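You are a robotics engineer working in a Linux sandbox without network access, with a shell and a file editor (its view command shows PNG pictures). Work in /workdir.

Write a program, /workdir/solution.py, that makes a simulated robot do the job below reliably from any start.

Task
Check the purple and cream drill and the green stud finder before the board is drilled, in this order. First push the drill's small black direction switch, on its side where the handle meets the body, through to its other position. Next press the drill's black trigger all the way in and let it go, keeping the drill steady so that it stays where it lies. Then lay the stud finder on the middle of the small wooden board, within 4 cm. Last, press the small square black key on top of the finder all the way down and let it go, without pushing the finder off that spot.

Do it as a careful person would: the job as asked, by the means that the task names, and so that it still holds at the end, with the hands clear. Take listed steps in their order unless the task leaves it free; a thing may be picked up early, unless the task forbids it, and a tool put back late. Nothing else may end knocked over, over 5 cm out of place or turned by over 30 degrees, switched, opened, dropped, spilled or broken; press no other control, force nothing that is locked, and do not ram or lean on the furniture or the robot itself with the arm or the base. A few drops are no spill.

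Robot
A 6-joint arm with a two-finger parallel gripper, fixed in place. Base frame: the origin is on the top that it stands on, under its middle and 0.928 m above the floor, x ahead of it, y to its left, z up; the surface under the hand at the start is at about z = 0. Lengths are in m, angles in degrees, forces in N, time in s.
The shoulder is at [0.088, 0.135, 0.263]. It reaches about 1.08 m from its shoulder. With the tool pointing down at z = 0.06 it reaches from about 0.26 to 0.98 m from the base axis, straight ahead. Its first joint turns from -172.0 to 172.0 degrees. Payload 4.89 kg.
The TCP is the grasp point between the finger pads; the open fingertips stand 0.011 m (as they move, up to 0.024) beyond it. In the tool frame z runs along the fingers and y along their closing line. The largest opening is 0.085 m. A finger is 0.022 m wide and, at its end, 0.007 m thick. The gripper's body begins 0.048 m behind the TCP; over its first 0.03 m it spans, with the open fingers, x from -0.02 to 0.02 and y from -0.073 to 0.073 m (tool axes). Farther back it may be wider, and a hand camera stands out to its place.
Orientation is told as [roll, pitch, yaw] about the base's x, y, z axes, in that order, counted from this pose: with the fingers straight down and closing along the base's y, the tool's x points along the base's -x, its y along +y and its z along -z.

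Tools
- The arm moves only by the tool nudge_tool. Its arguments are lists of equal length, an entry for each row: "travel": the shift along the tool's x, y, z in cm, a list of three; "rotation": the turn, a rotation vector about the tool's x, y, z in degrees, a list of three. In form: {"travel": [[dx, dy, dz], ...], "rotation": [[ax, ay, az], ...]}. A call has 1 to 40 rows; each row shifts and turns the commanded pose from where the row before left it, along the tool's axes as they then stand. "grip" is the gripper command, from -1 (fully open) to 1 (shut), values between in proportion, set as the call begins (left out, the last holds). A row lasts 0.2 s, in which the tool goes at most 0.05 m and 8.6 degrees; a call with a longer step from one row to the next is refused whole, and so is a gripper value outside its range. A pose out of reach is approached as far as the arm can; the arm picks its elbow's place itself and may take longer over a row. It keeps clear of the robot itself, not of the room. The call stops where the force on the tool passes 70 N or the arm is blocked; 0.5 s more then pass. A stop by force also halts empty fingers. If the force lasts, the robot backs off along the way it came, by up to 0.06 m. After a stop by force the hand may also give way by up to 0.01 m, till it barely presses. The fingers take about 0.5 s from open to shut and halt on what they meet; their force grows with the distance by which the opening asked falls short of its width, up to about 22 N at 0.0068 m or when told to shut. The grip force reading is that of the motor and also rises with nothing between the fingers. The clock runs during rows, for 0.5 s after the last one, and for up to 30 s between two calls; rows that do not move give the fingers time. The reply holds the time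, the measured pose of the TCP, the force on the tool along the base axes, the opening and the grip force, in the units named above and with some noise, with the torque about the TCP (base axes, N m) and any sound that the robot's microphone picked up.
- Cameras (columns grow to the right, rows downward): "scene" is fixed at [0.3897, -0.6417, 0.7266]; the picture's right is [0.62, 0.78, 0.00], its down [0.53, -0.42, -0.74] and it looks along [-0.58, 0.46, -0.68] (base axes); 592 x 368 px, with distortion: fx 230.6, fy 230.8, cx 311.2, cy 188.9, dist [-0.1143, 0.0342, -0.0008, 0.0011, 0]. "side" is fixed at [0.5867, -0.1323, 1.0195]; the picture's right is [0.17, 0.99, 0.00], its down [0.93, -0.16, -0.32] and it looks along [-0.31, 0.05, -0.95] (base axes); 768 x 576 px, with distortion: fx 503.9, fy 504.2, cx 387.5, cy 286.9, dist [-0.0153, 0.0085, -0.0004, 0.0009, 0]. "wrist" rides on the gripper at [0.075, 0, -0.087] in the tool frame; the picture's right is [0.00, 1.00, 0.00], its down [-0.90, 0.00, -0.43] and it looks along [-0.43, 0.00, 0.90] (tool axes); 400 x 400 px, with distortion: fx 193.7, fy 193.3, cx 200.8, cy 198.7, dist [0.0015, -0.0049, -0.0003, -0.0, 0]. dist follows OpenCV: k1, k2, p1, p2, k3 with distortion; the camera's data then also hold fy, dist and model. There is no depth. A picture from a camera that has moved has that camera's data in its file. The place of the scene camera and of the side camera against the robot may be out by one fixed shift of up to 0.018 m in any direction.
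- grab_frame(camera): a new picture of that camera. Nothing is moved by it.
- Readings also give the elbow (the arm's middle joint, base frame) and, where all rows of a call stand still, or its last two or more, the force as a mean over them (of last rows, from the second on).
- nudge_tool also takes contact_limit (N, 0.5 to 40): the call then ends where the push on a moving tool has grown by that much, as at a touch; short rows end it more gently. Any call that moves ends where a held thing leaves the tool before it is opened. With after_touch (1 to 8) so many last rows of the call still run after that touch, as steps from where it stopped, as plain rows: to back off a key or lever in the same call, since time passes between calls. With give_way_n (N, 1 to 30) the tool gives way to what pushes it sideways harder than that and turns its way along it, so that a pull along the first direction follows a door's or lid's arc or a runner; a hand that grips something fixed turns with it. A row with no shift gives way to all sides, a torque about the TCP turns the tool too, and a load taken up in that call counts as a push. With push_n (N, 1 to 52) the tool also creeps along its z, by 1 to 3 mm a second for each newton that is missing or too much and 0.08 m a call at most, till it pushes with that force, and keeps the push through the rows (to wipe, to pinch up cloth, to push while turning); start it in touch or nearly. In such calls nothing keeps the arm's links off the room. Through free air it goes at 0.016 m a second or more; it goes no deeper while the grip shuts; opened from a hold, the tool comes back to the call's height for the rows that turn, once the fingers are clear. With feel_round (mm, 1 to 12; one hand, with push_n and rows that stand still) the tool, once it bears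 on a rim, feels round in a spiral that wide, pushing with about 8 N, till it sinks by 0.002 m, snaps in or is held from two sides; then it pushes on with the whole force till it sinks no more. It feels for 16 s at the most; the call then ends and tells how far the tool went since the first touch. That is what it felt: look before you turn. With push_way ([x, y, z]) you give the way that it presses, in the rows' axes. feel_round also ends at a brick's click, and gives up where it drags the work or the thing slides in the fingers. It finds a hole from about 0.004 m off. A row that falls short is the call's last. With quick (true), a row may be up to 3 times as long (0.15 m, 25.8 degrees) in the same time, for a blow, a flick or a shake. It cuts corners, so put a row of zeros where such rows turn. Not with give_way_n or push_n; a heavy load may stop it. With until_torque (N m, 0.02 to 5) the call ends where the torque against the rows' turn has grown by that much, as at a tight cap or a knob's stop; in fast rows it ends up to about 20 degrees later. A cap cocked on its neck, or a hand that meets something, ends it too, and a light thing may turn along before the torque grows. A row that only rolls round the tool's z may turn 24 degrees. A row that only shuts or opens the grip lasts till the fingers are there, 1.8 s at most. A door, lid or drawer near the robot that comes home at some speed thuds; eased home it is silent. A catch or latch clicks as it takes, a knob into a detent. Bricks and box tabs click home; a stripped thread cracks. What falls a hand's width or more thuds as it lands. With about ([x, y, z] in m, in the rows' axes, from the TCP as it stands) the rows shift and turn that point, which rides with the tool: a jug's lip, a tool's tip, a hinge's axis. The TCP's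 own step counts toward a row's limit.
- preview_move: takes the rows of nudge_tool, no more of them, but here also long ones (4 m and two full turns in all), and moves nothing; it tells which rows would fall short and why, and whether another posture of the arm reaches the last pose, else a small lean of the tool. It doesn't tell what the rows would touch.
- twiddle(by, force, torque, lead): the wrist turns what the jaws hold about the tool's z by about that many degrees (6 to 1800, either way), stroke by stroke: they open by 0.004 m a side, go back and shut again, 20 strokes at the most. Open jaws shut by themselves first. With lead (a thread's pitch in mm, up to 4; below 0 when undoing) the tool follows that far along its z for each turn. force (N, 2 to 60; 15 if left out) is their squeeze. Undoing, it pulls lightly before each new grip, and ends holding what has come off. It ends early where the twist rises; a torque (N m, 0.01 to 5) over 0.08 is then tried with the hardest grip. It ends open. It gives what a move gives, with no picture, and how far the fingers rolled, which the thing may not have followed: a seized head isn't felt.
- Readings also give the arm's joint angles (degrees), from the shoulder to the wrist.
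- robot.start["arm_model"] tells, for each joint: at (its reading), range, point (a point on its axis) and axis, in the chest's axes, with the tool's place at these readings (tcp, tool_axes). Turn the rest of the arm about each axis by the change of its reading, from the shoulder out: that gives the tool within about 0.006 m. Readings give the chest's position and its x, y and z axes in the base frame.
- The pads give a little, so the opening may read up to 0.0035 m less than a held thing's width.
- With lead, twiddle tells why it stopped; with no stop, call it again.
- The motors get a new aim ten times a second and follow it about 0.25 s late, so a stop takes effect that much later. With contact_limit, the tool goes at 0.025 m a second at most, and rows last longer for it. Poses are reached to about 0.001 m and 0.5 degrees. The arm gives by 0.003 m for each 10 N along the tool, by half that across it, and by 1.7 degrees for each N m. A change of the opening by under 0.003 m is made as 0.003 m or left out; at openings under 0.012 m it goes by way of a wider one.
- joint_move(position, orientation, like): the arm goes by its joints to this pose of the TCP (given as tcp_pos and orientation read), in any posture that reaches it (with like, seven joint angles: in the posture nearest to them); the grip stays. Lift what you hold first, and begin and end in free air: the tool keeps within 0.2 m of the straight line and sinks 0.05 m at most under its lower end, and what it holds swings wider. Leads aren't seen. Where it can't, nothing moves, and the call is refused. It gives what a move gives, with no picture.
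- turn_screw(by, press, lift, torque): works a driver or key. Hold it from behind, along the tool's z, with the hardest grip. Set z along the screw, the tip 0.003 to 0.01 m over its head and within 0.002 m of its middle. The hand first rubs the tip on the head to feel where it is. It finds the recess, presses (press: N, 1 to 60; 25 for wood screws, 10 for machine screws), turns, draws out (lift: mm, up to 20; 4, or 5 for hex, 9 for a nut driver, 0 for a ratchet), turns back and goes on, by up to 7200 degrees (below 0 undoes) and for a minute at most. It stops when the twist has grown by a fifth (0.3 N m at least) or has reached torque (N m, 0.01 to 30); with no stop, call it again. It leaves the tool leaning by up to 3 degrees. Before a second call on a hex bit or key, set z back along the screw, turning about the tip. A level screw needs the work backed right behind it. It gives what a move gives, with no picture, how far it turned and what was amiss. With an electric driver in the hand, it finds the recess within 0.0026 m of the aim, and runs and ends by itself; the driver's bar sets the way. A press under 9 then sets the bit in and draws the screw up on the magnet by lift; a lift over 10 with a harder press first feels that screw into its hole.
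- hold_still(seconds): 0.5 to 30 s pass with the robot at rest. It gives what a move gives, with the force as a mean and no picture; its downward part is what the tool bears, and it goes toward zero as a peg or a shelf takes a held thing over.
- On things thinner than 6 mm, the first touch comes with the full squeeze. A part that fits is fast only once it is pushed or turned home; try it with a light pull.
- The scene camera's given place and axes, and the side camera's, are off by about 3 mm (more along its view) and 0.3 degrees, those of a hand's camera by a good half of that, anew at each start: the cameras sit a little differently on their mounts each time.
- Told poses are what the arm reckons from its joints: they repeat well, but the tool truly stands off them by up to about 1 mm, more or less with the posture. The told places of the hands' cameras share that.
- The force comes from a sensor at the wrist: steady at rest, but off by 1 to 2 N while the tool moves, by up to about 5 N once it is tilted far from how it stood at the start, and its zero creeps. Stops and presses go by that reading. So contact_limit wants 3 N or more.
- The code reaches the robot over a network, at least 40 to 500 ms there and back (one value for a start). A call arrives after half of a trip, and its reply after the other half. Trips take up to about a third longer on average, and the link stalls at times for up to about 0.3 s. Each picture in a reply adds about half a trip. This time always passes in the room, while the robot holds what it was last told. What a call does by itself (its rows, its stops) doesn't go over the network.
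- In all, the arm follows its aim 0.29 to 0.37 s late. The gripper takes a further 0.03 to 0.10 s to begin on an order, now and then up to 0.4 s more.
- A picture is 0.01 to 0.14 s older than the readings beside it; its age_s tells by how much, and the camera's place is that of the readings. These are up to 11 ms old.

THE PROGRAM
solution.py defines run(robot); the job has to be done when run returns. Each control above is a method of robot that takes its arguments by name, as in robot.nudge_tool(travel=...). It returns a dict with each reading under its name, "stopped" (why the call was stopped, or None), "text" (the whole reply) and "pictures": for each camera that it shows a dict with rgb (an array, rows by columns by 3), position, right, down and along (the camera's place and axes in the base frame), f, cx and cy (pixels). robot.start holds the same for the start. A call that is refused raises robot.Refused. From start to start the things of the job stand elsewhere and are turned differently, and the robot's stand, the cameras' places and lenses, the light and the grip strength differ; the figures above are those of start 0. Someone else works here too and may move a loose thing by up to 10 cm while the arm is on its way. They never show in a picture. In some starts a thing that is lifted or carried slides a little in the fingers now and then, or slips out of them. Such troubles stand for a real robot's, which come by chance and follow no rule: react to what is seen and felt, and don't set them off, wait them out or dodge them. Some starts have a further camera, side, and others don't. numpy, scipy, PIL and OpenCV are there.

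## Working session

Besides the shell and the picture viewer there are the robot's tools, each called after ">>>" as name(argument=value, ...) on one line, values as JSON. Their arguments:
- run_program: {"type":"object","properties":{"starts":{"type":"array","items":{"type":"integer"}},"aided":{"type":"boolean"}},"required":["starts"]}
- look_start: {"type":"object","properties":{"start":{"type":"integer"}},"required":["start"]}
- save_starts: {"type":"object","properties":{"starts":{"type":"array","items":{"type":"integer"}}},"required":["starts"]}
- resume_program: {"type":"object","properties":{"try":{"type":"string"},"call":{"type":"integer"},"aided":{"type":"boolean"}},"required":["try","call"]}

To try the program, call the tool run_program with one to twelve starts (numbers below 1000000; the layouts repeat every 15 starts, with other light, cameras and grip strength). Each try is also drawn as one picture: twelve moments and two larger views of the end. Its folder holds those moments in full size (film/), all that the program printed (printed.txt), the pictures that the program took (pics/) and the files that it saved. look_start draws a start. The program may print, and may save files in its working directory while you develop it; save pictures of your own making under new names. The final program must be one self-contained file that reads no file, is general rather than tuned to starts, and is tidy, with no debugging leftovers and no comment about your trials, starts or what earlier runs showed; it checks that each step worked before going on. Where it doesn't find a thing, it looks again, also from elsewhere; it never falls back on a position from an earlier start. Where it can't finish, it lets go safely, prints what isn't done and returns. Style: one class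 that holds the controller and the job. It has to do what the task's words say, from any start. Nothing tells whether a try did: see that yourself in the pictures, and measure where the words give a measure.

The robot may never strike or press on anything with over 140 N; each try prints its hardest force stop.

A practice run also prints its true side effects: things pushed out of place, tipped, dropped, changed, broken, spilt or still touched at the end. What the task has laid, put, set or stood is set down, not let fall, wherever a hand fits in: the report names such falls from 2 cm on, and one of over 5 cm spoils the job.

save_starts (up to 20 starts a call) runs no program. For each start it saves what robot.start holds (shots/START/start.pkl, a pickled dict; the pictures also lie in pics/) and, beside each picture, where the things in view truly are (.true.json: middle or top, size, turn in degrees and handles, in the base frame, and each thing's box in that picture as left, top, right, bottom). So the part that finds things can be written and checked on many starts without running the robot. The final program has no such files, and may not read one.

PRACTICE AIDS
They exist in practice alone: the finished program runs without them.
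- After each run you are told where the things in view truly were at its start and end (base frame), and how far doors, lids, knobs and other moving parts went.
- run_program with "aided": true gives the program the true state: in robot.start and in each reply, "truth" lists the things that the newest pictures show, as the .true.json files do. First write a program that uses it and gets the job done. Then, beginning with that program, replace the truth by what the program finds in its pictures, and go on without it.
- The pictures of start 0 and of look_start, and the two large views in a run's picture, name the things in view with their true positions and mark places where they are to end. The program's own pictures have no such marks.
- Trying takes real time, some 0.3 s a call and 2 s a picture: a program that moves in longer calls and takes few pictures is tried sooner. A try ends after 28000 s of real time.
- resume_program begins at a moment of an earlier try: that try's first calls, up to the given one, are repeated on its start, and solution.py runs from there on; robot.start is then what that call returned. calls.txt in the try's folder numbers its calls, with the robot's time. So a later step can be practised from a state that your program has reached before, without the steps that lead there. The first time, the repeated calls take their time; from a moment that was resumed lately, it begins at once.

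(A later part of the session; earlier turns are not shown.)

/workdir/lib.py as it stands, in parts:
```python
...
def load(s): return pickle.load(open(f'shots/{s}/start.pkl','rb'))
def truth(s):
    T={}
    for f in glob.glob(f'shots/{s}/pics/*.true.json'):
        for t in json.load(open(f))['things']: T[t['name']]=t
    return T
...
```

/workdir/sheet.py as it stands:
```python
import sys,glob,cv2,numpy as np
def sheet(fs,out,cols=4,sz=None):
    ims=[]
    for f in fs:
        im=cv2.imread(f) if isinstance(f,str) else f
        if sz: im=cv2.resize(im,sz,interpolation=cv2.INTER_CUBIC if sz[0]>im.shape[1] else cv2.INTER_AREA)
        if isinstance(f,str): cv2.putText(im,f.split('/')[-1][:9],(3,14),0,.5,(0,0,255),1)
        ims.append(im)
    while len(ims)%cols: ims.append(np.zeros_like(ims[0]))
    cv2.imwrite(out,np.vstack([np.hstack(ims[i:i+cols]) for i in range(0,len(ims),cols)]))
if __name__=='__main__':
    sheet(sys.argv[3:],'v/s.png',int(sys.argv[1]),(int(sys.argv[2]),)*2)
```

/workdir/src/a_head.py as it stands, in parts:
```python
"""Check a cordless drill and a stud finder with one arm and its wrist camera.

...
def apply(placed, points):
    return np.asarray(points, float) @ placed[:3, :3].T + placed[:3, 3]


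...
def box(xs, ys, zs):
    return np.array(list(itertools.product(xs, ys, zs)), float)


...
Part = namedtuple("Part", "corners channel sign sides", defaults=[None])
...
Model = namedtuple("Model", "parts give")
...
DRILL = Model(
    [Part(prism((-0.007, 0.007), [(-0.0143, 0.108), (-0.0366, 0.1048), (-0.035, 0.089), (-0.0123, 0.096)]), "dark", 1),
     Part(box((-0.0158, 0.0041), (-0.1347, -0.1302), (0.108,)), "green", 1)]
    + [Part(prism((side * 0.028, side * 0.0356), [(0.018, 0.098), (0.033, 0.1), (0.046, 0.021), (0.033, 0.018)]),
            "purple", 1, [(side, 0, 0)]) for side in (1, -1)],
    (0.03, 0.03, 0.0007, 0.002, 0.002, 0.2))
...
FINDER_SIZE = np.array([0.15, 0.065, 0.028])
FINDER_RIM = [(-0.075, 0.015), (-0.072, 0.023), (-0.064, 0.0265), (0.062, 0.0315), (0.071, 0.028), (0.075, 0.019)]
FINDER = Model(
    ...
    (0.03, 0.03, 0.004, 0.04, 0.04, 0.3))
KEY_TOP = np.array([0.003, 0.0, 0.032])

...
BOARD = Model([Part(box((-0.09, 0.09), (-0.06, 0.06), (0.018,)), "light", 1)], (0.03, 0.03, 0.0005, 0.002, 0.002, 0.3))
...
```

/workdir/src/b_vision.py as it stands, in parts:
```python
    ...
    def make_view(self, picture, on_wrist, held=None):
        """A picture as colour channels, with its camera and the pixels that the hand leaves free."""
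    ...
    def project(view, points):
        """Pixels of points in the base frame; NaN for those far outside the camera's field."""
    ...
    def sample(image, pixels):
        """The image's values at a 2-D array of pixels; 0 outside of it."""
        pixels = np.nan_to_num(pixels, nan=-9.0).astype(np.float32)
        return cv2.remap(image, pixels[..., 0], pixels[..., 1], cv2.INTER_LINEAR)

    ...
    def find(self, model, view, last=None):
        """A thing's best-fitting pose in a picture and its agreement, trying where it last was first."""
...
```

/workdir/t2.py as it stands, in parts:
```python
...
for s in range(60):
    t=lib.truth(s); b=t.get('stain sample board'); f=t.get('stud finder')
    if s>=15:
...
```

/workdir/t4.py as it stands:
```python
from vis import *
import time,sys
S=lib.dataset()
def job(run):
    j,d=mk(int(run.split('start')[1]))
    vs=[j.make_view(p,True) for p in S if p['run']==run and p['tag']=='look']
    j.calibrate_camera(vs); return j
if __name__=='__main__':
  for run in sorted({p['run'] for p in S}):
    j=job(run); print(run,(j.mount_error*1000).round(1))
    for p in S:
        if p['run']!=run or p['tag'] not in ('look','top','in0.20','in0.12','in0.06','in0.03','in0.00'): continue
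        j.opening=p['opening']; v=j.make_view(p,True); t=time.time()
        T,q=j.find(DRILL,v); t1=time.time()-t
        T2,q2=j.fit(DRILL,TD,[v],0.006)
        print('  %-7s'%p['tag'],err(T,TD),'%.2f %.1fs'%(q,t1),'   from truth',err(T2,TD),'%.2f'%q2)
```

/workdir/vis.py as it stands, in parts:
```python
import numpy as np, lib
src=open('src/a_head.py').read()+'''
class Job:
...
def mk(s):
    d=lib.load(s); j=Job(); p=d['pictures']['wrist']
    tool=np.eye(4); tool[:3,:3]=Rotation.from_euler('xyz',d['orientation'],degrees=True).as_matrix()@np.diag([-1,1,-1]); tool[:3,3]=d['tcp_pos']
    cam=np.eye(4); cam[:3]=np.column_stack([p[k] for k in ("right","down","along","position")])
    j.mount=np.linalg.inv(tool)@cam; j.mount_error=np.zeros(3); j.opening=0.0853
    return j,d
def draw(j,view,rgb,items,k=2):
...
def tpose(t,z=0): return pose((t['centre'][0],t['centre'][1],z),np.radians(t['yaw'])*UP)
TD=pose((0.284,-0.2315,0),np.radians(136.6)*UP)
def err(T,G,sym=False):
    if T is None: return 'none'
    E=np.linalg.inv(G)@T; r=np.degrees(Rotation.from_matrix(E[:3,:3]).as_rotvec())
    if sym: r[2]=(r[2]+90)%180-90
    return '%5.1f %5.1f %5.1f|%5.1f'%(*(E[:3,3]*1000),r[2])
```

View /workdir/v/s.png

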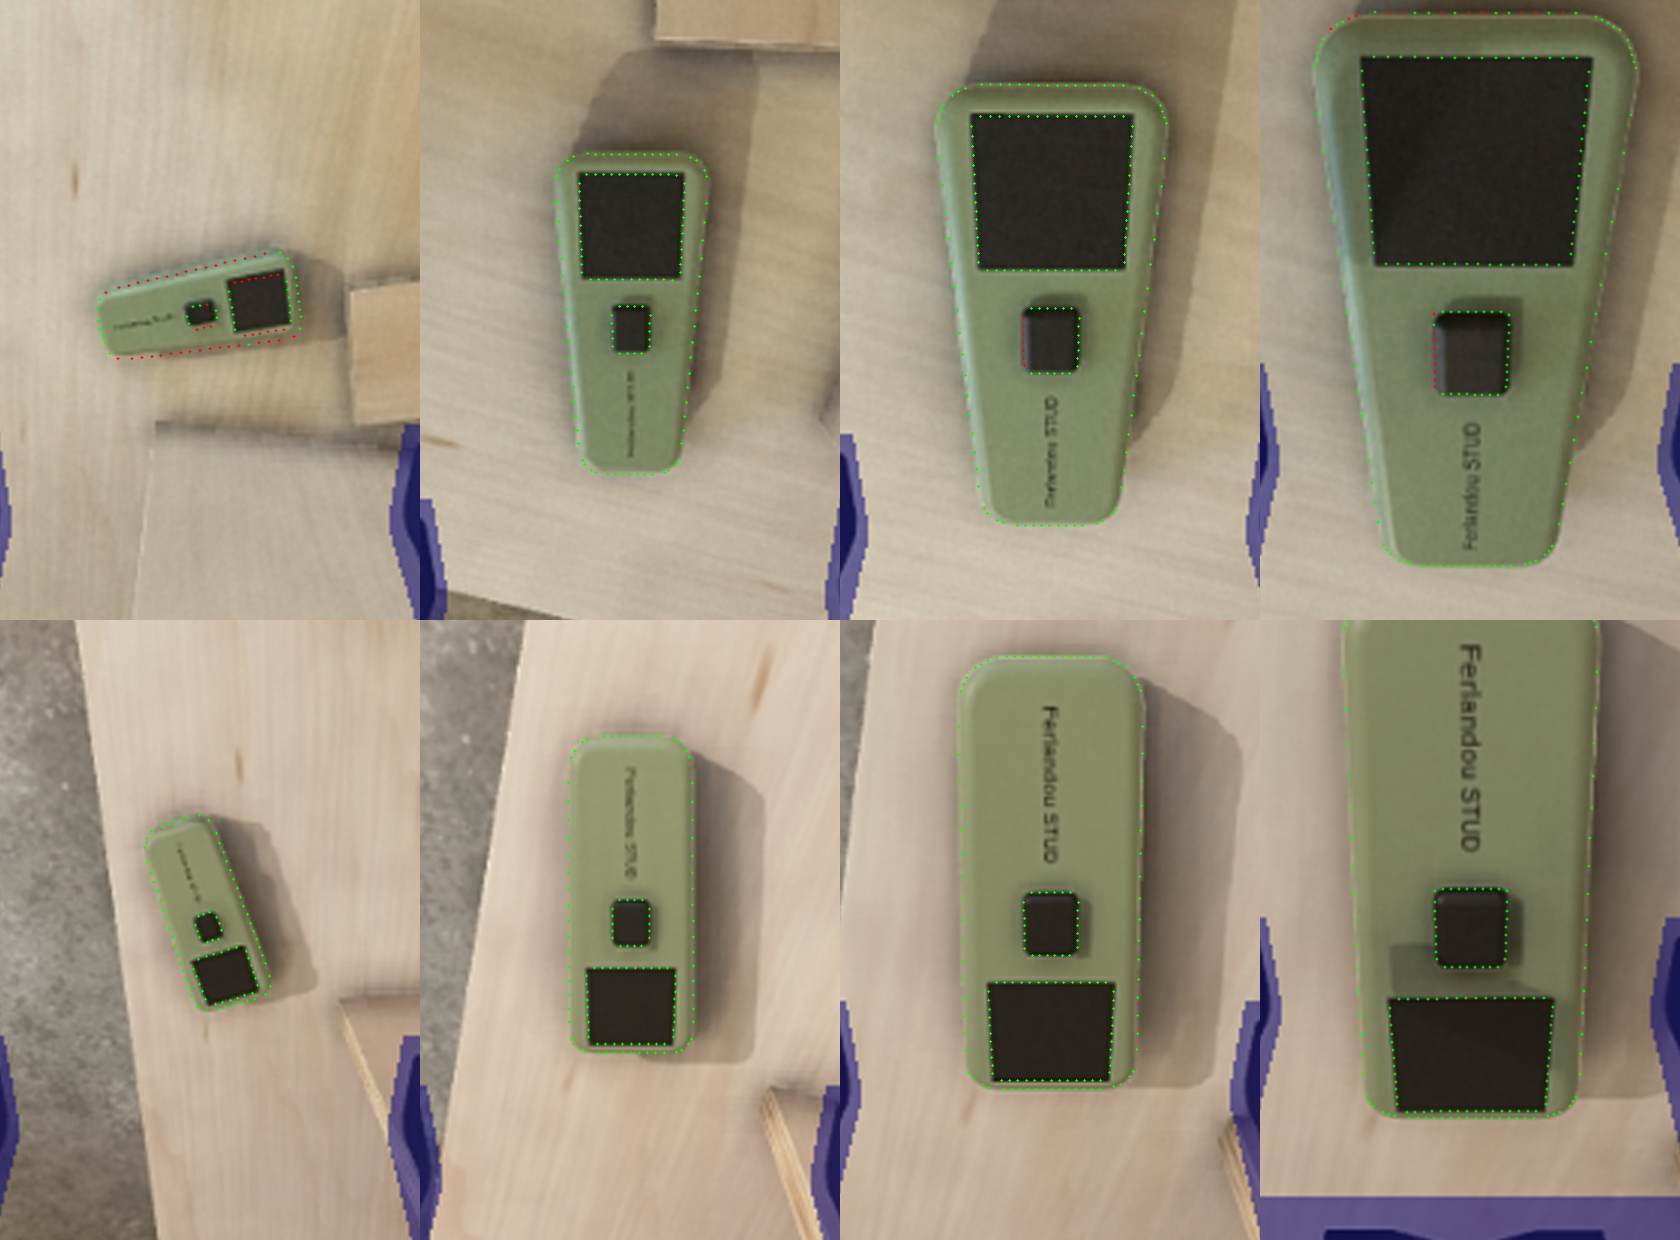

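```bash
cd /workdir && python3 - <<'E'
s=open('src/a_head.py').read()
old=s[s.index("FINDER_RIM ="):s.index("KEY_TOP =")]
new='''FINDER_RIM = [(-0.0742, 0.0154), (-0.0709, 0.022), (-0.064, 0.0257), (0.0643, 0.0319), (0.0718, 0.0286), (0.0752, 0.0214)]
FINDER = Model(
    [Part(np.array([(x, side * y, z) for x, y in FINDER_RIM for side in (1, -1) for z in (0.0045, 0.024)]), "green", 1),
     Part(box((0.0256, 0.0676), (-0.0215, 0.0215), (0.028,)), "dark", 1),
     Part(box((-0.0073, 0.0138), (-0.0085, 0.0085), (0.028, 0.0302)), "dark", 1)],
    (0.03, 0.03, 0.004, 0.04, 0.04, 0.3))
'''
open('src/a_head.py','w').write(s.replace(old,new))
E
cat > t6.py <<'E'
from t4 import *
for run in sorted({p['run'] for p in S}):
    j=job(run); print(run)
    for p in S:
        if p['run']!=run or p['tag'] not in ('look','top','board','finder','f0.20','f0.06'): continue
        j.opening=p['opening']; v=j.make_view(p,True); o=''
        for M,G in ((DRILL,TD),(FINDER,tpose(p['truth']['stud finder'])),(BOARD,tpose(p['truth']['stain sample board']))):
            t=time.time(); T,q=j.find(M,v); o+=' || %-24s %.2f %.1fs'%(err(T,G,M is BOARD),q,time.time()-t)
        print('  %-7s'%p['tag'],o)
E
python3 t6.py
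```

```text
runs/005_start0
  look     ||  -0.6   0.6  -0.0|  1.3  0.56 0.4s ||  -0.7   2.1  -1.5| -0.3  0.94 0.1s || -238.2 -115.0   0.0|-57.0 0.28 0.5s
  look     ||  11.1   0.3  -0.0| -4.4  0.30 0.2s ||  -1.4   0.5  -1.4| -0.6  0.98 0.1s ||  -0.4   3.4  -0.0| -0.3  0.89 0.5s
  look     ||  -1.5   1.6   0.0|  0.4  0.71 0.1s ||  -1.0  -1.1  -1.4| -0.1  1.00 0.1s ||  -0.6   2.4  -0.0| -0.4  0.90 0.5s
  top      ||   1.4  -1.0   0.0| -0.1  0.79 0.1s ||   1.7   2.0  -2.3| -0.2  1.00 0.1s ||   2.4  -0.0  -0.1| -0.3  1.00 0.5s
  board    ||  -1.0   1.2  -0.0|  0.3  0.80 0.1s ||  -0.9  -1.2  -1.1|  0.2  1.00 0.1s ||  -0.6   2.0  -0.0| -0.4  0.90 0.5s
  finder   ||   2.5   1.6   0.0| -1.1  0.61 0.2s ||  -0.9  -0.2  -1.4| -0.1  1.00 0.1s ||  -1.1   1.6  -0.1| -0.2  1.00 0.4s
  f0.20    || none                     0.00 0.0s ||  -0.6  -0.5   1.0|  0.1  1.00 0.1s || -221.3 -174.7   0.1|-57.9 0.32 0.3s
  f0.06    || none                     0.00 0.0s ||  -0.3  -0.2   0.2|  0.1  1.00 0.1s || -231.8 -115.2  -0.0|-64.2 0.26 0.2s
runs/005_start1
  look     ||   0.1  -0.5  -0.0|  1.3  0.67 0.2s ||  -0.1   4.0  -0.5| -0.6  1.00 0.1s ||  -0.6   5.1  -0.0|  0.7  0.95 0.5s
  look     ||  -1.3  -0.1   0.0|  1.6  0.63 0.1s ||  -0.7   3.9  -0.4| -0.1  1.00 0.1s ||  -2.0   5.0   0.0|  0.6  1.00 0.5s
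  look     ||  -2.1   2.9   0.0|  0.9  0.67 0.1s ||  -0.9   2.0  -0.8|  0.6  1.00 0.1s ||  -0.1   4.9  -0.0|  1.0  0.98 0.5s
  top      ||  -0.6  -0.8   0.0|  0.4  1.00 0.2s ||   0.9  -0.7  -1.0|  0.1  0.99 0.1s ||  53.9 160.3   0.0| 71.9  0.44 0.5s
  board    || -45.2  -3.2  -0.0| 15.8  0.18 0.1s ||  -1.8   2.6  -0.9| -0.2  1.00 0.1s ||  -1.2   3.4  -0.0|  0.6  1.00 0.5s
  finder   || none                     0.00 0.0s ||  -0.7   2.5  -0.5| -0.2  1.00 0.1s ||  -1.9   3.5   0.0|  0.5  1.00 0.5s
  f0.20    || none                     0.00 0.0s ||   0.6  -0.5  -0.4| -0.1  1.00 0.1s || -158.4 203.6   0.0| 69.6 0.33 0.3s
  f0.06    || none                     0.00 0.0s ||  -0.6  -0.7   0.6| -0.1  0.88 0.1s || -239.3 -62.3   0.0| 81.7 0.38 0.2s
runs/005_start2
  look     ||  -0.9  -0.5  -0.0|  1.6  0.70 0.4s || -16.1   2.1  16.2| -1.2  0.95 0.1s ||   1.1   0.6  -0.0| -0.3  1.00 0.5s
  look     ||  -0.8  -0.2   0.0|  1.0  0.76 0.2s ||  -1.0  -0.8  -0.7| -0.6  0.96 0.1s ||   1.1   1.0  -0.0| -0.3  1.00 0.5s
  look     ||  -2.1   1.1   0.0|  0.9  0.71 0.1s ||  -1.3   0.5  -0.6| -0.7  0.97 0.1s ||   1.2   0.1  -0.0| -0.7  0.96 0.5s
  top      ||   2.2   0.4   0.0| -0.2  0.90 0.2s ||  -2.1   0.9  -0.3| -0.7  1.00 0.1s ||   2.0  -0.8  -0.0| -0.4  0.89 0.5s
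  board    ||   4.6   0.8   0.0| -1.3  0.57 0.2s ||  -1.4   0.1  -0.6| -0.5  1.00 0.1s ||   1.2   0.5  -0.0| -0.4  1.00 0.5s
  finder   || none                     0.00 0.0s ||  -1.2  -0.1  -0.5| -0.1  1.00 0.1s ||   1.0   1.0   0.0| -0.4  0.98 0.5s
  f0.20    || none                     0.00 0.0s ||  -1.7   0.2   1.0| -0.0  1.00 0.1s ||   0.5   1.3  -0.0| -0.0  1.00 0.4s
  f0.06    || none                     0.00 0.0s ||  -1.7  -0.1   0.4|  0.0  1.00 0.1s || none                     0.00 0.2s
runs/005_start4
  look     ||  -1.3  -0.1  -0.0|  1.0  0.63 0.4s ||  18.1  -1.0  16.5|  0.1  1.00 0.1s ||  -3.3   2.1   0.0| -0.4  1.00 0.5s
  look     ||   0.1  -0.9  -0.0|  0.4  0.79 0.1s ||  17.2  -6.1  16.5|  0.9  0.95 0.1s ||  -1.7   2.1  -0.0| -0.5  0.95 0.5s
  look     ||  -0.1   1.4   0.0| -0.1  0.76 0.1s ||  18.1  -9.1  16.1| -0.4  0.98 0.1s ||  -2.5   3.5  -0.0| -0.6  0.92 0.5s
  top      ||   2.3   0.7   0.0| -0.5  0.75 0.2s ||   4.0   1.1   0.1|  1.2  0.89 0.1s ||  -1.4   2.3   0.0| -0.6  0.98 0.5s
  board    || none                     0.00 0.2s ||   8.1 -10.3  15.1|  0.4  0.88 0.1s ||  -1.4   2.2  -0.0| -0.7  0.90 0.5s
  finder   || none                     0.00 0.0s ||   2.4   0.9  -0.6|  0.4  1.00 0.1s ||  -2.8   1.2   0.0| -0.4  0.92 0.5s
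  f0.20    || none                     0.00 0.0s ||   1.6   0.3   0.4|  0.2  1.00 0.1s || -372.0 -30.6  -0.0| 64.6 0.36 0.4s
  f0.06    || none                     0.00 0.0s ||   0.8  -0.1   0.2| -0.0  1.00 0.1s || none                     0.00 0.2s
runs/005_start5
  look     ||   0.8  -0.3  -0.0|  0.9  0.65 0.4s ||   4.0  -0.1  -0.6| -0.1  1.00 0.1s ||  -2.1   4.0   0.0|  0.4  1.00 0.5s
  look     ||   0.7   0.2  -0.0|  0.5  0.68 0.2s ||   2.9   0.7  -0.4| -0.3  1.00 0.1s ||  -1.6   3.0  -0.0|  0.4  0.98 0.5s
  look     ||  -0.3   1.5  -0.0|  0.2  0.77 0.1s ||   1.7   0.1  -0.7| -0.2  1.00 0.1s ||  -1.1   2.3  -0.0|  0.4  0.90 0.5s
  top      ||   2.0  -1.8   0.0| -0.0  1.00 0.4s ||   2.6  -3.1  -1.5| -0.5  1.00 0.1s ||   2.7   3.5  -0.0|  0.3  0.86 0.5s
  board    ||   0.3   1.0  -0.0|  0.4  0.95 0.2s ||   2.2  -0.0  -0.5| -0.1  1.00 0.1s ||  -1.1   2.6  -0.0|  0.3  0.98 0.5s
  finder   || none                     0.00 0.1s ||   2.3  -0.1  -0.4| -0.2  1.00 0.1s ||  -1.1   2.2   0.0|  0.3  1.00 0.5s
  f0.20    || none                     0.00 0.0s ||   1.9  -0.5  -0.4| -0.4  1.00 0.1s ||  44.5 -155.5  -0.0|  3.3 0.48 0.3s
  f0.06    || none                     0.00 0.0s ||   0.8  -0.4  -0.0| -0.5  1.00 0.1s ||   8.7 -156.9  -0.0| 84.9 0.51 0.2s
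runs/005_start6
  look     ||   0.6   0.2  -0.0|  1.1  0.66 0.4s ||   2.7   1.1  -0.6| -0.3  1.00 0.1s ||   2.2  -5.1  -0.0|  0.6  0.90 0.5s
  look     ||  -1.6   0.6   0.0|  1.4  0.68 0.2s ||   1.7   1.6  -0.8| -0.3  1.00 0.1s ||   3.8  -4.1  -0.0| -0.8  0.93 0.5s
  look     ||  -2.0   2.9   0.0|  0.9  0.68 0.1s ||   1.2   1.7  -0.7| -0.3  1.00 0.1s ||   4.0  -3.8  -0.0| -0.0  0.96 0.5s
  top      ||   1.3   0.0   0.0| -0.1  0.90 0.6s ||   1.0  -1.1  -0.8| -0.3  1.00 0.1s || 350.7 -211.1   0.0|  4.2 0.54 0.5s
  board    || none                     0.00 0.0s ||   0.6   2.2  -1.4| -0.2  1.00 0.1s ||   2.7  -1.4   0.0| -0.4  0.97 0.4s
  finder   ||   2.2   1.0  -0.0| -0.4  0.48 0.2s ||   1.3   1.8  -0.8| -0.4  1.00 0.1s ||  20.6 -431.1  -0.0|  4.3 0.54 0.4s
  f0.20    || -36.6 -22.8  -0.0|-42.7  0.21 0.2s ||   1.2   1.0  -0.6| -0.3  1.00 0.1s ||   1.9  -2.2  -0.0| -0.2  0.87 0.3s
  f0.06    || none                     0.00 0.0s ||   0.9   1.0   0.3|  0.1  0.86 0.1s || none                     0.00 0.1s
```

```bash
cd /workdir && cat > t7.py <<'E'
from vis import *
import time,sys
for s in range(int(sys.argv[1]),int(sys.argv[2])):
    j,d=mk(s); t=lib.truth(s); o=''
    for cam in ('scene','side','wrist'):
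        v=j.make_view(d['pictures'][cam],cam=='wrist'); o+=' |'
        for M,G in ((DRILL,TD),(FINDER,tpose(t['stud finder'])),(BOARD,tpose(t['stain sample board']))):
            T,q=j.find(M,v); o+=' %4s %.2f,'%('-' if T is None else '%d'%(1000*np.linalg.norm((T-G)[:2,3])),q)
    print('%2d'%s,o,flush=True)
E
time python3 t7.py 0 45
```

```text
 0  |    5 0.59,    3 1.00,  813 0.40, |    7 0.56,   10 1.00,   10 1.00, |    3 0.43,    2 1.00,    1 0.95,
 1  |   10 0.62,    9 1.00,    7 0.98, |    8 0.91,    6 0.98,    5 1.00, |   77 0.12,    3 1.00,  194 0.67,
 2  |    8 0.52,    7 1.00,    7 1.00, |    - 0.00,    4 0.98,    5 1.00, |    0 0.92,    2 1.00,    0 0.98,
 3  |    8 0.57,   10 1.00,    9 0.98, |   13 0.63,   10 1.00,   11 0.95, |    4 0.60,    4 0.99,    3 1.00,
 4  |   15 0.51,   12 1.00,   12 0.97, |   12 0.37,    8 1.00,   11 0.98, |    1 0.81,    4 0.93,    5 0.98,
 5  |    4 0.57,    5 1.00,    2 1.00, |   43 0.20,   10 1.00,    8 1.00, |    4 0.46,    1 1.00,    6 0.92,
 6  |    7 0.52,    7 1.00,    9 0.93, |    7 0.77,    7 1.00,    9 0.83, |    3 0.79,    3 1.00,    5 0.89,
 7  |   27 0.44,   10 1.00,   10 0.98, |    - 0.00,   10 0.97,   10 1.00, |    1 0.76,    2 1.00,    2 0.97,
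 8  |    6 0.33,    5 1.00,    7 0.97, |   44 0.18,   10 1.00,   10 1.00, |    2 0.54,    2 1.00,  462 0.53,
 9  |    6 0.74,    8 1.00,    8 1.00, |   13 0.91,    9 0.97,   14 1.00, |    - 0.00,    0 0.95,    0 1.00,
10  |   14 0.69,   12 1.00,   12 0.89, |    8 0.72,   10 0.96,    9 1.00, |    9 0.60,    4 0.92,  489 0.49,
11  |   11 0.50,    9 1.00,    9 1.00, |   47 0.22,    8 1.00,    8 1.00, |    - 0.00,    6 0.95,  418 0.67,
12  |   10 0.48,    8 1.00,    9 0.91, |    6 0.97,    8 1.00,    8 1.00, |    3 0.63,    8 1.00,    7 1.00,
13  |   13 0.58,    9 1.00,  175 0.71, |    6 0.76,    7 0.98,    7 1.00, |    3 0.63,    2 1.00,    3 0.85,
14  |   12 0.45,   15 1.00,   14 0.97, |   18 0.44,   16 0.92,   14 0.98, |    - 0.00,    2 1.00,    1 1.00,
15  |   19 0.32,   16 1.00,  268 0.44, |    9 0.41,   10 1.00,   10 0.98, |    8 0.36,    5 1.00,    5 0.88,
16  |    1 0.53,    8 0.98,    9 0.97, |    4 0.65,    7 1.00,    8 1.00, |    - 0.00,    3 0.89,    3 0.98,
17  |   11 0.76,   11 1.00,   12 1.00, |   10 0.70,    8 1.00,    7 1.00, |    - 0.00,   11 0.90,    2 0.95,
18  |   22 0.57,   15 1.00,   16 1.00, |   10 0.90,    8 1.00,    9 0.94, |    4 0.73,    4 1.00,    3 1.00,
19  |   13 0.46,   11 1.00,   14 0.93, |   16 0.71,   11 1.00,   12 1.00, |    4 0.51,    - 0.00,  405 0.64,
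20  |   30 0.44,   15 1.00,   15 0.83, |   14 0.56,    9 1.00,   10 1.00, |    1 0.63,    0 0.99,    2 0.89,
21  |    6 0.55,    5 1.00,    5 0.89, |    3 0.43,    5 1.00,    6 0.83, |    - 0.00,    4 0.32,    3 0.82,
22  |   16 0.67,   11 1.00,   11 1.00, |   13 0.86,   11 1.00,   11 1.00, |    3 0.53,    2 0.95,  326 0.40,
23  |   11 0.66,   11 1.00,   13 1.00, |    7 0.41,    7 0.92,    8 1.00, |    4 0.46,    1 0.95,  346 0.48,
24  |   16 0.39,    4 1.00,    5 0.97, |    6 0.47,    8 0.99,    8 1.00, |    3 0.91,    7 0.99,    2 0.97,
25  |    9 0.48,   10 1.00,   10 0.92, |   49 0.46,   11 0.88,   11 0.91, |    5 0.39,    3 0.99,    3 1.00,
26  |   20 0.50,   14 1.00,   15 1.00, |   10 0.47,    9 0.98,   10 1.00, |    - 0.00,   22 0.30,    2 0.91,
27  |    6 0.59,    9 1.00,    9 1.00, |   57 0.28,   10 0.98,   11 0.58, |    - 0.00,    2 0.97,    3 1.00,
28  |   15 0.58,   14 1.00,   15 0.84, |   56 0.22,   10 1.00,    9 1.00, |    1 0.94,    - 0.00,    0 0.84,
29  |   11 0.65,   13 1.00,   12 0.93, |    - 0.00,   14 1.00,   13 1.00, |    9 0.52,    1 1.00,  769 0.44,
30  |   19 0.69,   16 1.00,   34 0.53, |   15 0.68,   14 1.00,   14 0.98, |   10 0.46,    - 0.00,  403 0.47,
31  |    1 0.35,    2 1.00,    1 0.98, |    9 0.90,   10 0.99,    8 1.00, |    5 0.46,    3 1.00,    4 0.98,
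32  |   13 0.73,    7 1.00,    7 0.83, |   12 0.55,   13 0.80,    9 1.00, |   36 0.12,    3 0.99,    5 1.00,
33  |    8 0.57,    7 1.00,    6 1.00, |    - 0.00,    7 1.00,    8 1.00, |    3 0.76,    3 1.00,    5 1.00,
34  |    4 0.57,    7 1.00,    8 0.98, |    6 0.70,    9 1.00,    8 0.98, |    - 0.00,    3 0.94,    3 1.00,
35  |   18 0.48,   16 1.00,   16 1.00, |   12 0.47,   12 0.98,   11 1.00, |    2 0.83,    1 1.00,  354 0.61,
36  |    9 0.58,   13 1.00,   14 0.98, |   15 1.00,   13 1.00,   13 1.00, |    3 0.71,    5 1.00,    6 0.92,
37  |    8 0.74,    7 1.00,    3 1.00, |    7 0.98,   16 0.91,    8 1.00, |    3 0.58,    2 0.94,    2 0.98,
38  |   12 0.35,    8 1.00,    7 0.88, |   10 0.95,   10 0.91,   12 0.97, |   36 0.14,    4 1.00,    3 1.00,
39  |   10 0.46,   13 1.00,   13 0.97, |   12 0.83,   10 0.85,    9 1.00, |   11 0.29,    0 1.00,  436 0.86,
40  |   91 0.21,   16 1.00,   13 0.92, |   15 0.47,   15 1.00,   14 0.88, |    - 0.00,    2 1.00,  291 0.47,
41  |   22 0.62,   15 1.00,   15 1.00, |    5 0.83,    4 1.00,    4 0.92, |    - 0.00,    8 0.97,    2 0.95,
42  |   10 0.76,   12 1.00,   12 0.97, |   10 0.83,   11 0.98,   12 0.75, |    - 0.00,    3 0.37,  434 0.58,
43  |   10 0.48,   10 1.00,    9 0.84, |    - 0.00,    8 1.00,  278 0.53, |    4 0.88,    2 1.00,    3 1.00,
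44  |   13 0.35,   12 1.00,   11 0.93, |    7 0.40,    7 1.00,    7 0.94, |    4 0.45,    0 1.00,    0 1.00,
real	1m48.729s
user	1m49.508s
sys	0m4.445s
```

```bash
cd /workdir && python3 - <<'E'
from sheet import sheet
sheet(['shots/%d/pics/000_scene.png'%s for s in range(6)],'v/s.png',3)
E
```

```text
(no output)
```

View /workdir/v/s.png

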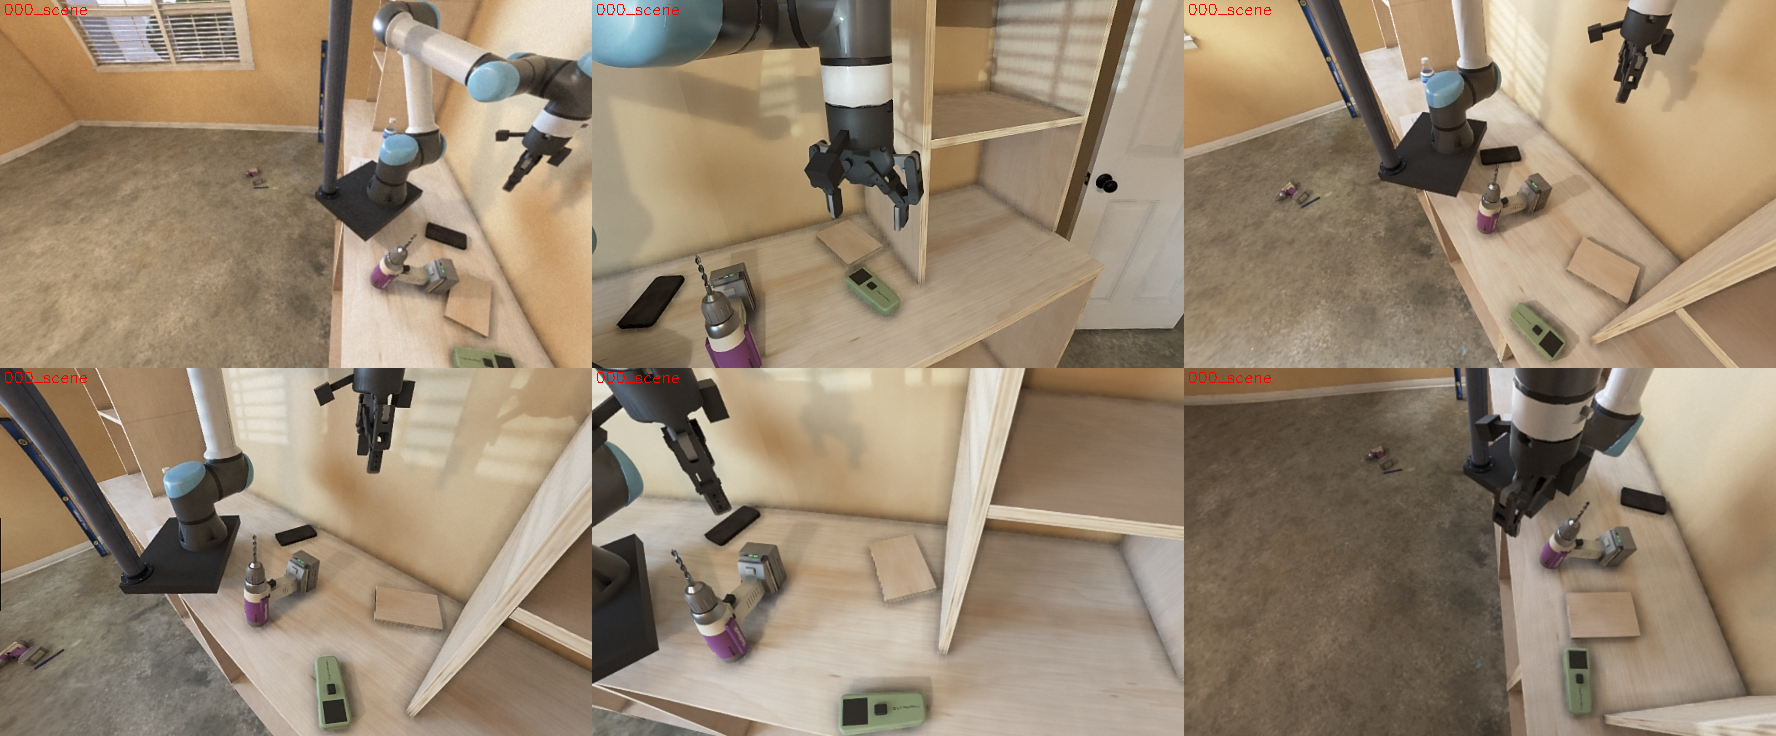

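```bash
cd /workdir && cat > t8.py <<'E'
from vis import *
from sheet import sheet
ims=[]
for s,cam in ((39,'wrist'),(11,'wrist'),(1,'wrist'),(13,'scene'),(0,'scene'),(43,'side')):
    j,d=mk(s); p=d['pictures'][cam]; v=j.make_view(p,cam=='wrist'); T,q=j.find(BOARD,v)
    ims.append(draw(j,v,p['rgb'],[(BOARD,T),(BOARD,tpose(lib.truth(s)['stain sample board']))],2))
sheet(ims,'v/s.png',3,(600,560))
E
python3 t8.py
```

```text
(no output)
```

View /workdir/v/s.png

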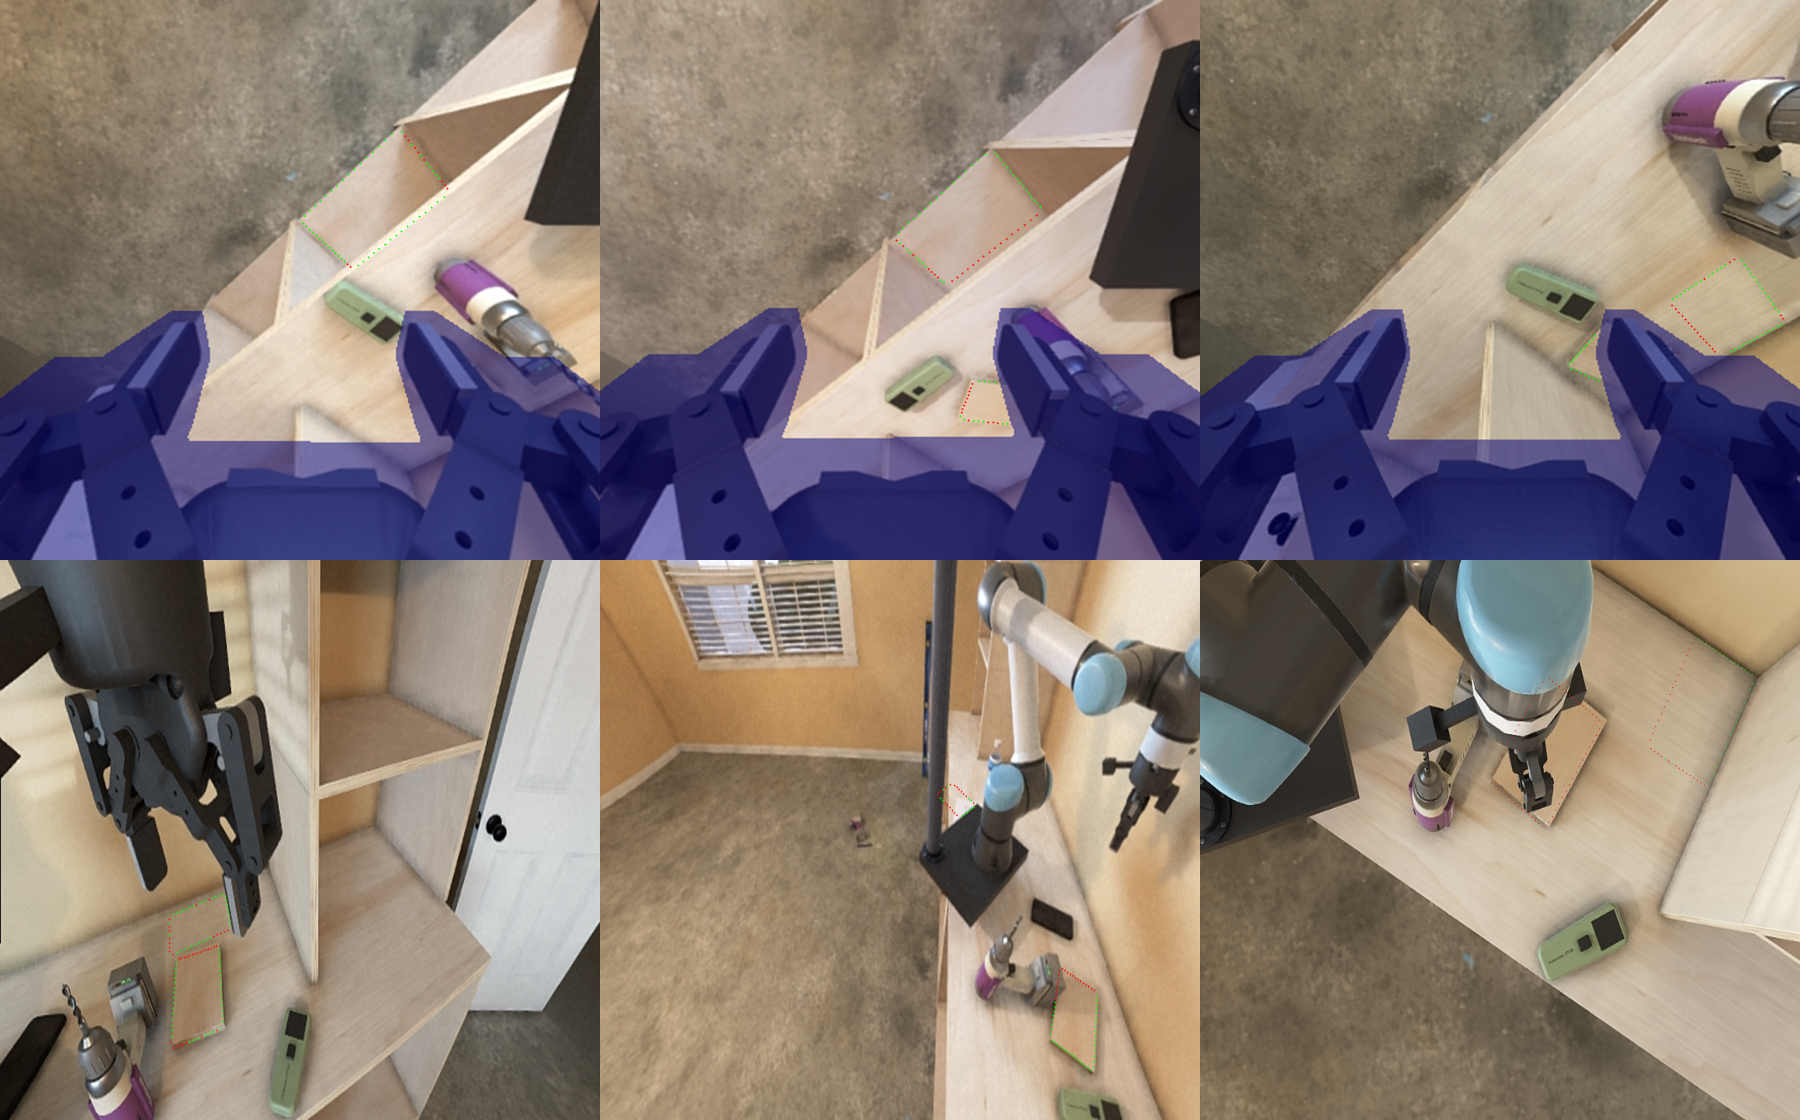

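```bash
cd /workdir && python3 - <<'E'
import lib,numpy as np,json
d=lib.load(0); print({k:v for k,v in d.items() if k not in('pictures','text')})
for s in range(15):
    d=lib.load(s); t=lib.truth(s); f=t['stud finder']; b=t['stain sample board']; ph=t.get('phone',{})
    print(s,np.round(d['arm_model']['joints'][0]['point'],3) if 'joints' in d['arm_model'] else '',d['chest position'],d['tcp_pos'],d['orientation'],d['joint angles'][0],d['joint angles'][-1],'F',f['centre'][:2],f['yaw'],'B',b['centre'][:2],b['yaw'],'P',ph.get('centre'))
E
```

```text
{'stopped': None, 'time_s': 0.0, 'tcp_pos': [0.382, 0.0692, 0.3455], 'orientation': [0.0, 0.0, 0.0], 'force': [0.0, 0.0, 0.0], 'ft_torque': [0.0, 0.0, 0.0], 'opening': 0.0853, 'grip_force': 0.0, 'joint angles': [-11.9, -26.1, 0.0, 124.5, 98.4, 90.0, -11.9], 'elbow': [-0.122, 0.045, 0.6449], 'chest position': [0.0001, -0.0, 0.263], 'chest axes': [[1.0, 0.0, 0.0], [0.0, 1.0, 0.0], [0.0, 0.0, 1.0]], 'arm_model': {'at': [-11.87, -26.13, 0.0, 124.51, 98.4, 89.99, -11.88], 'range': [[-170.0, 170.0], [-95.0, 112.0], [0.0, 0.0], [2.0, 164.0], [-66.0, 273.0], [-170.0, 170.0], [-175.0, 175.0]], 'point': [[0.06, 0.0, 0.0], [0.0884, 0.135, 0.0], [0.0884, 0.135, 0.0], [-0.1217, 0.0453, 0.3816], [0.2578, -0.0344, 0.3245], [0.2839, 0.0899, 0.3245], [0.3818, 0.0693, 0.2245]], 'axis': [[0.0, 0.0, 1.0], [0.2057, 0.9786, 0.0], [0.0, 0.0, 0.0], [0.2057, 0.9786, 0.0], [-0.2057, -0.9786, 0.0], [-0.9786, 0.2057, -0.0004], [0.0004, 0.0, -1.0]], 'slides': [False, False, False, False, False, False, False], 'tcp': [0.3819, 0.0693, 0.0825], 'tool_axes': [[-1.0, -0.0002, -0.0004], [-0.0002, 1.0, 0.0], [0.0004, 0.0, -1.0]]}}
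0  [0.0001, -0.0, 0.263] [0.382, 0.0692, 0.3455] [0.0, 0.0, 0.0] -11.9 -11.9 F [0.593, -0.228] 40.0 B [0.489, -0.091] 109.0 P [0.315, 0.087, 0.006]
1  [0.0001, 0.0, 0.2631] [0.3751, -0.4845, 0.3453] [0.0, 0.0, 0.0] -70.4 -70.4 F [0.53, -0.405] 63.0 B [0.685, -0.257] 61.0 P None
2  [0.0, -0.0, 0.2631] [0.5209, -0.0895, 0.4337] [0.0, 0.0, 0.0] -27.6 -27.6 F [0.46, -0.515] -30.0 B [0.621, -0.309] 161.0 P None
3  [0.0002, 0.0001, 0.2631] [0.5078, -0.2122, 0.4209] [-0.1, 0.0, 0.1] -41.1 -41.1 F [0.441, -0.452] -86.0 B [0.678, -0.236] -15.0 P None
4  [-0.0, -0.0, 0.2629] [0.3784, -0.2477, 0.3458] [0.0, 0.0, 0.1] -57.3 -57.3 F [0.443, -0.529] 148.0 B [0.664, -0.279] 70.0 P None
5  [-0.0, 0.0001, 0.2631] [0.2583, -0.415, 0.3935] [0.0, 0.0, 0.0] -81.4 -81.4 F [0.503, -0.477] 129.0 B [0.462, -0.298] 41.0 P None
6  [0.0, 0.0, 0.263] [0.3995, -0.1774, 0.3943] [-0.1, 0.1, 0.0] -48.0 -48.0 F [0.488, -0.293] 131.0 B [0.726, -0.27] -140.0 P None
7  [0.0, -0.0, 0.2631] [0.3439, -0.311, 0.4012] [-0.2, -0.1, 0.1] -66.2 -66.3 F [0.433, -0.532] -46.0 B [0.516, -0.308] 157.0 P None
8  [-0.0001, 0.0002, 0.2631] [0.1897, -0.4679, 0.3603] [0.0, 0.0, 0.0] -90.5 -90.6 F [0.392, -0.442] 73.0 B [0.573, -0.142] 13.0 P None
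9  [0.0001, -0.0, 0.2632] [0.5252, -0.322, 0.3765] [0.0, -0.1, 0.1] -48.4 -48.4 F [0.338, -0.392] 53.0 B [0.528, -0.193] 49.0 P None
10  [0.0, 0.0002, 0.263] [0.1295, -0.5976, 0.4214] [0.0, 0.0, 0.0] -96.3 -96.3 F [0.39, -0.445] 8.0 B [0.577, -0.247] 107.0 P None
11  [-0.0001, -0.0, 0.2631] [0.0548, -0.4794, 0.3453] [0.0, 0.0, 0.0] -106.9 -106.9 F [0.421, -0.44] -41.0 B [0.484, -0.261] -99.0 P None
12  [-0.0, -0.0, 0.263] [0.3202, -0.3529, 0.4239] [-0.2, 0.1, 0.1] -71.4 -71.5 F [0.367, -0.435] 44.0 B [0.538, -0.307] -164.0 P None
13  [0.0, -0.0001, 0.2628] [0.3296, -0.5053, 0.4415] [0.0, 0.0, 0.0] -75.5 -75.5 F [0.453, -0.504] 8.0 B [0.477, -0.23] 40.0 P None
14  [-0.0, -0.0001, 0.2631] [0.5673, -0.2425, 0.3502] [0.0, 0.1, 0.1] -39.3 -39.4 F [0.559, -0.365] 144.0 B [0.687, -0.195] 116.0 P None
```

```bash
cd /workdir && cat > t9.py <<'E'
from t4 import *
M=np.array([np.r_[mk(s)[0].mount[:3,3]*1000,np.degrees(Rotation.from_matrix(mk(s)[0].mount[:3,:3]).as_rotvec())] for s in range(60)])
print(M.mean(0).round(2),M.std(0).round(2)); print(M[[0,15,30,45,1,16,31,46]].round(2))
for run in sorted({p['run'] for p in S}):
    j=job(run); o=''; T=TD; keep=[]
    for p in S:
        if p['run']!=run or p['tag'] not in ('in0.12','in0.06','in0.03','in0.00','after','after6','trig','released'): continue
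        j.opening=p['opening']; v=j.make_view(p,True)
        T2,q=j.fit(DRILL,T,[v],0.005)
        if p['tag'] in('in0.12','in0.06'): T=T2
        grid=box(np.linspace(0.023,0.027,4),(-0.004,0),(0.084,0.088))
        sh=[j.sample(v['red'],j.project(v,apply(T,grid*(s,1,1)))[None]).mean() for s in (1,-1)]
        tool=np.eye(4);tool[:3,:3]=p['R'];tool[:3,3]=p['tcp']
        print(run[-1],'%-9s'%p['tag'],err(T2,TD),'%.2f'%q,'nub %.2f %.2f'%tuple(sh),((np.linalg.inv(tool)@v['tool'])[:3,3]*1000).round(1))
E
python3 t9.py
```

```text
[ 7.517e+01  4.000e-02 -8.735e+01 -1.999e+01 -1.998e+01  8.838e+01] [0.64 0.55 0.16 0.06 0.06 0.06]
[[ 7.430e+01  5.000e-01 -8.720e+01 -1.999e+01 -2.000e+01  8.840e+01]
 [ 7.600e+01 -9.000e-01 -8.710e+01 -2.000e+01 -1.993e+01  8.842e+01]
 [ 7.600e+01  2.000e-01 -8.730e+01 -2.011e+01 -2.009e+01  8.846e+01]
 [ 7.515e+01 -6.200e-01 -8.743e+01 -2.004e+01 -1.986e+01  8.831e+01]
 [ 7.480e+01 -8.000e-01 -8.750e+01 -1.992e+01 -1.998e+01  8.841e+01]
 [ 7.430e+01  1.000e-01 -8.750e+01 -2.009e+01 -1.996e+01  8.833e+01]
 [ 7.440e+01 -5.000e-02 -8.740e+01 -1.996e+01 -2.007e+01  8.839e+01]
 [ 7.490e+01 -1.200e+00 -8.720e+01 -2.009e+01 -1.998e+01  8.835e+01]]
0 in0.12      1.0  -0.7  -0.0|  0.0 1.00 nub 4.04 4.70 [ 1.6 -0.3 -0.5]
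0 in0.06      0.7  -0.7  -0.1| -0.0 0.92 nub 4.01 4.58 [ 1.5 -0.2 -0.3]
0 in0.03      0.5  -1.2  -0.0| -0.0 0.86 nub 3.98 4.52 [ 1.8 -0.2 -0.8]
0 in0.00      0.5   0.2  -0.2| -0.4 0.59 nub 3.86 4.19 [ 1.4 -0.1 -0.7]
0 after       0.5  -0.5   0.1| -0.0 0.58 nub 4.14 3.83 [ 1.3 -0.3 -0.5]
0 after6      0.6  -0.8  -0.2|  0.0 0.95 nub 4.46 3.90 [ 1.5 -0.5 -0.4]
0 trig        0.6  -0.7  -0.1|  0.1 0.96 nub 4.56 4.03 [ 1.5 -0.2 -0.7]
0 released    0.5  -0.6  -0.2|  0.1 0.96 nub 4.48 3.94 [ 1.6 -0.4 -0.6]
1 in0.12     -0.8  -0.1  -0.0| -0.1 1.00 nub 3.85 4.47 [-0.1  1.2 -0.1]
1 in0.06     -1.3   0.2   0.1| -0.1 0.90 nub 3.94 4.46 [-0.1  1.6  0.2]
1 in0.03     -1.0  -0.4   0.5| -0.2 0.81 nub 3.86 4.32 [0.1 1.4 0.6]
1 in0.00     -1.0   1.7   0.3| -1.1 0.42 nub 3.84 4.10 [-0.4  1.5 -0.1]
1 after      -1.9   1.8   0.2|  1.0 0.35 nub 4.11 3.84 [-0.3  1.5 -0.1]
1 after6     -1.1   0.3   0.1| -0.1 0.90 nub 4.44 3.88 [-0.6  1.1 -0.1]
1 trig       -1.0   0.4   0.2|  0.0 0.95 nub 4.44 3.84 [-0.3  1.4  0.2]
1 released   -1.2   0.5   0.1| -0.0 0.94 nub 4.46 3.90 [-0.3  1.6  0.2]
2 in0.12      1.8   0.8   0.1| -0.0 0.98 nub 4.01 4.60 [-0.3 -1.5  0.4]
2 in0.06      1.8   0.8   0.2| -0.0 0.89 nub 4.00 4.51 [-0.7 -1.9  0.1]
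2 in0.03      1.6  -0.2   0.8| -0.0 0.94 nub 4.02 4.47 [-0.3 -1.3 -0.1]
2 in0.00      2.1   1.9   0.4| -0.9 0.44 nub 3.83 4.05 [-0.7 -1.4  0.3]
2 after       1.3   2.0   0.5|  1.0 0.37 nub 4.16 3.83 [-0.7 -1.7 -0.3]
2 after6      1.5   0.6   0.5|  0.0 0.91 nub 4.48 3.86 [-0.9 -1.4 -0. ]
2 trig        1.8   0.7   0.4|  0.0 0.95 nub 4.55 3.93 [-0.8 -1.2 -0.3]
2 released    1.9   0.8   0.4|  0.0 0.94 nub 4.51 3.90 [-0.7 -1.5 -0.1]
4 in0.12      1.6   0.6   0.1| -0.2 0.97 nub 4.01 4.64 [-0.1 -1.4 -0.2]
4 in0.06      1.3   0.5   0.3| -0.3 0.92 nub 3.91 4.52 [-0.3 -1.4  0. ]
4 in0.03      1.2  -0.2   0.5| -0.3 0.82 nub 3.95 4.46 [ 0.4 -1.  -0.3]
4 in0.00      1.6   1.1   0.5| -0.8 0.60 nub 3.85 4.18 [ 0.1 -1.6 -0.3]
4 after       1.0   1.8   0.5|  0.3 0.50 nub 4.06 3.77 [-0.2 -1.1 -0.2]
4 after6      1.3   0.5   0.2| -0.3 0.93 nub 4.58 4.04 [-0.3 -1.2 -0. ]
4 trig        1.3   0.4   0.5| -0.2 0.92 nub 4.53 4.01 [-0.2 -1.1 -0.5]
4 released    1.5   0.5   0.4| -0.3 0.94 nub 4.50 4.01 [ 0.1 -1.4 -0.3]
5 in0.12      1.9  -0.4  -0.1| -0.0 1.00 nub 3.96 4.61 [ 0.8 -1.2 -0.2]
5 in0.06      1.5  -0.3  -0.2| -0.1 0.93 nub 3.97 4.52 [ 0.6 -0.9 -0.6]
5 in0.03      1.3  -0.7   0.2| -0.2 0.92 nub 3.87 4.40 [ 0.4 -0.9 -0.4]
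5 in0.00      1.8   0.4   0.1| -0.8 0.59 nub 3.77 4.09 [ 0.7 -1.2  0. ]
5 after       1.2   0.9  -0.0|  0.5 0.46 nub 3.95 3.67 [ 0.6 -1.3 -0.4]
5 after6      1.5  -0.1  -0.2| -0.1 0.92 nub 4.52 3.90 [ 0.9 -0.9 -0.1]
5 trig        1.7  -0.2  -0.2|  0.0 0.95 nub 4.56 3.95 [ 1.1 -1.  -0. ]
5 released    1.5   0.0  -0.3| -0.0 0.96 nub 4.51 3.87 [ 0.7 -1.  -0.2]
6 in0.12      1.0   0.3   0.1|  0.1 1.00 nub 3.99 4.56 [ 0.2 -0.9 -1. ]
6 in0.06      1.0  -0.1   0.1|  0.0 0.91 nub 4.00 4.51 [ 0.8 -1.  -0.7]
6 in0.03      0.8  -0.3   0.6| -0.0 0.82 nub 3.95 4.37 [ 0.4 -0.6 -0.9]
6 in0.00      1.0   1.3   0.1| -0.9 0.46 nub 3.85 4.15 [ 0.7 -0.6 -0.7]
6 after       0.6   1.4   0.4|  1.1 0.34 nub 4.11 3.83 [ 0.4 -0.7 -0.8]
6 after6      1.0  -0.0   0.3|  0.1 0.92 nub 4.54 3.90 [ 0.2 -0.8 -1.1]
6 trig        0.9   0.1   0.2|  0.1 0.95 nub 4.61 3.92 [ 0.5 -0.7 -0.6]
6 released    0.9   0.2   0.2|  0.1 0.96 nub 4.62 3.96 [ 0.5 -0.6 -0.9]
```

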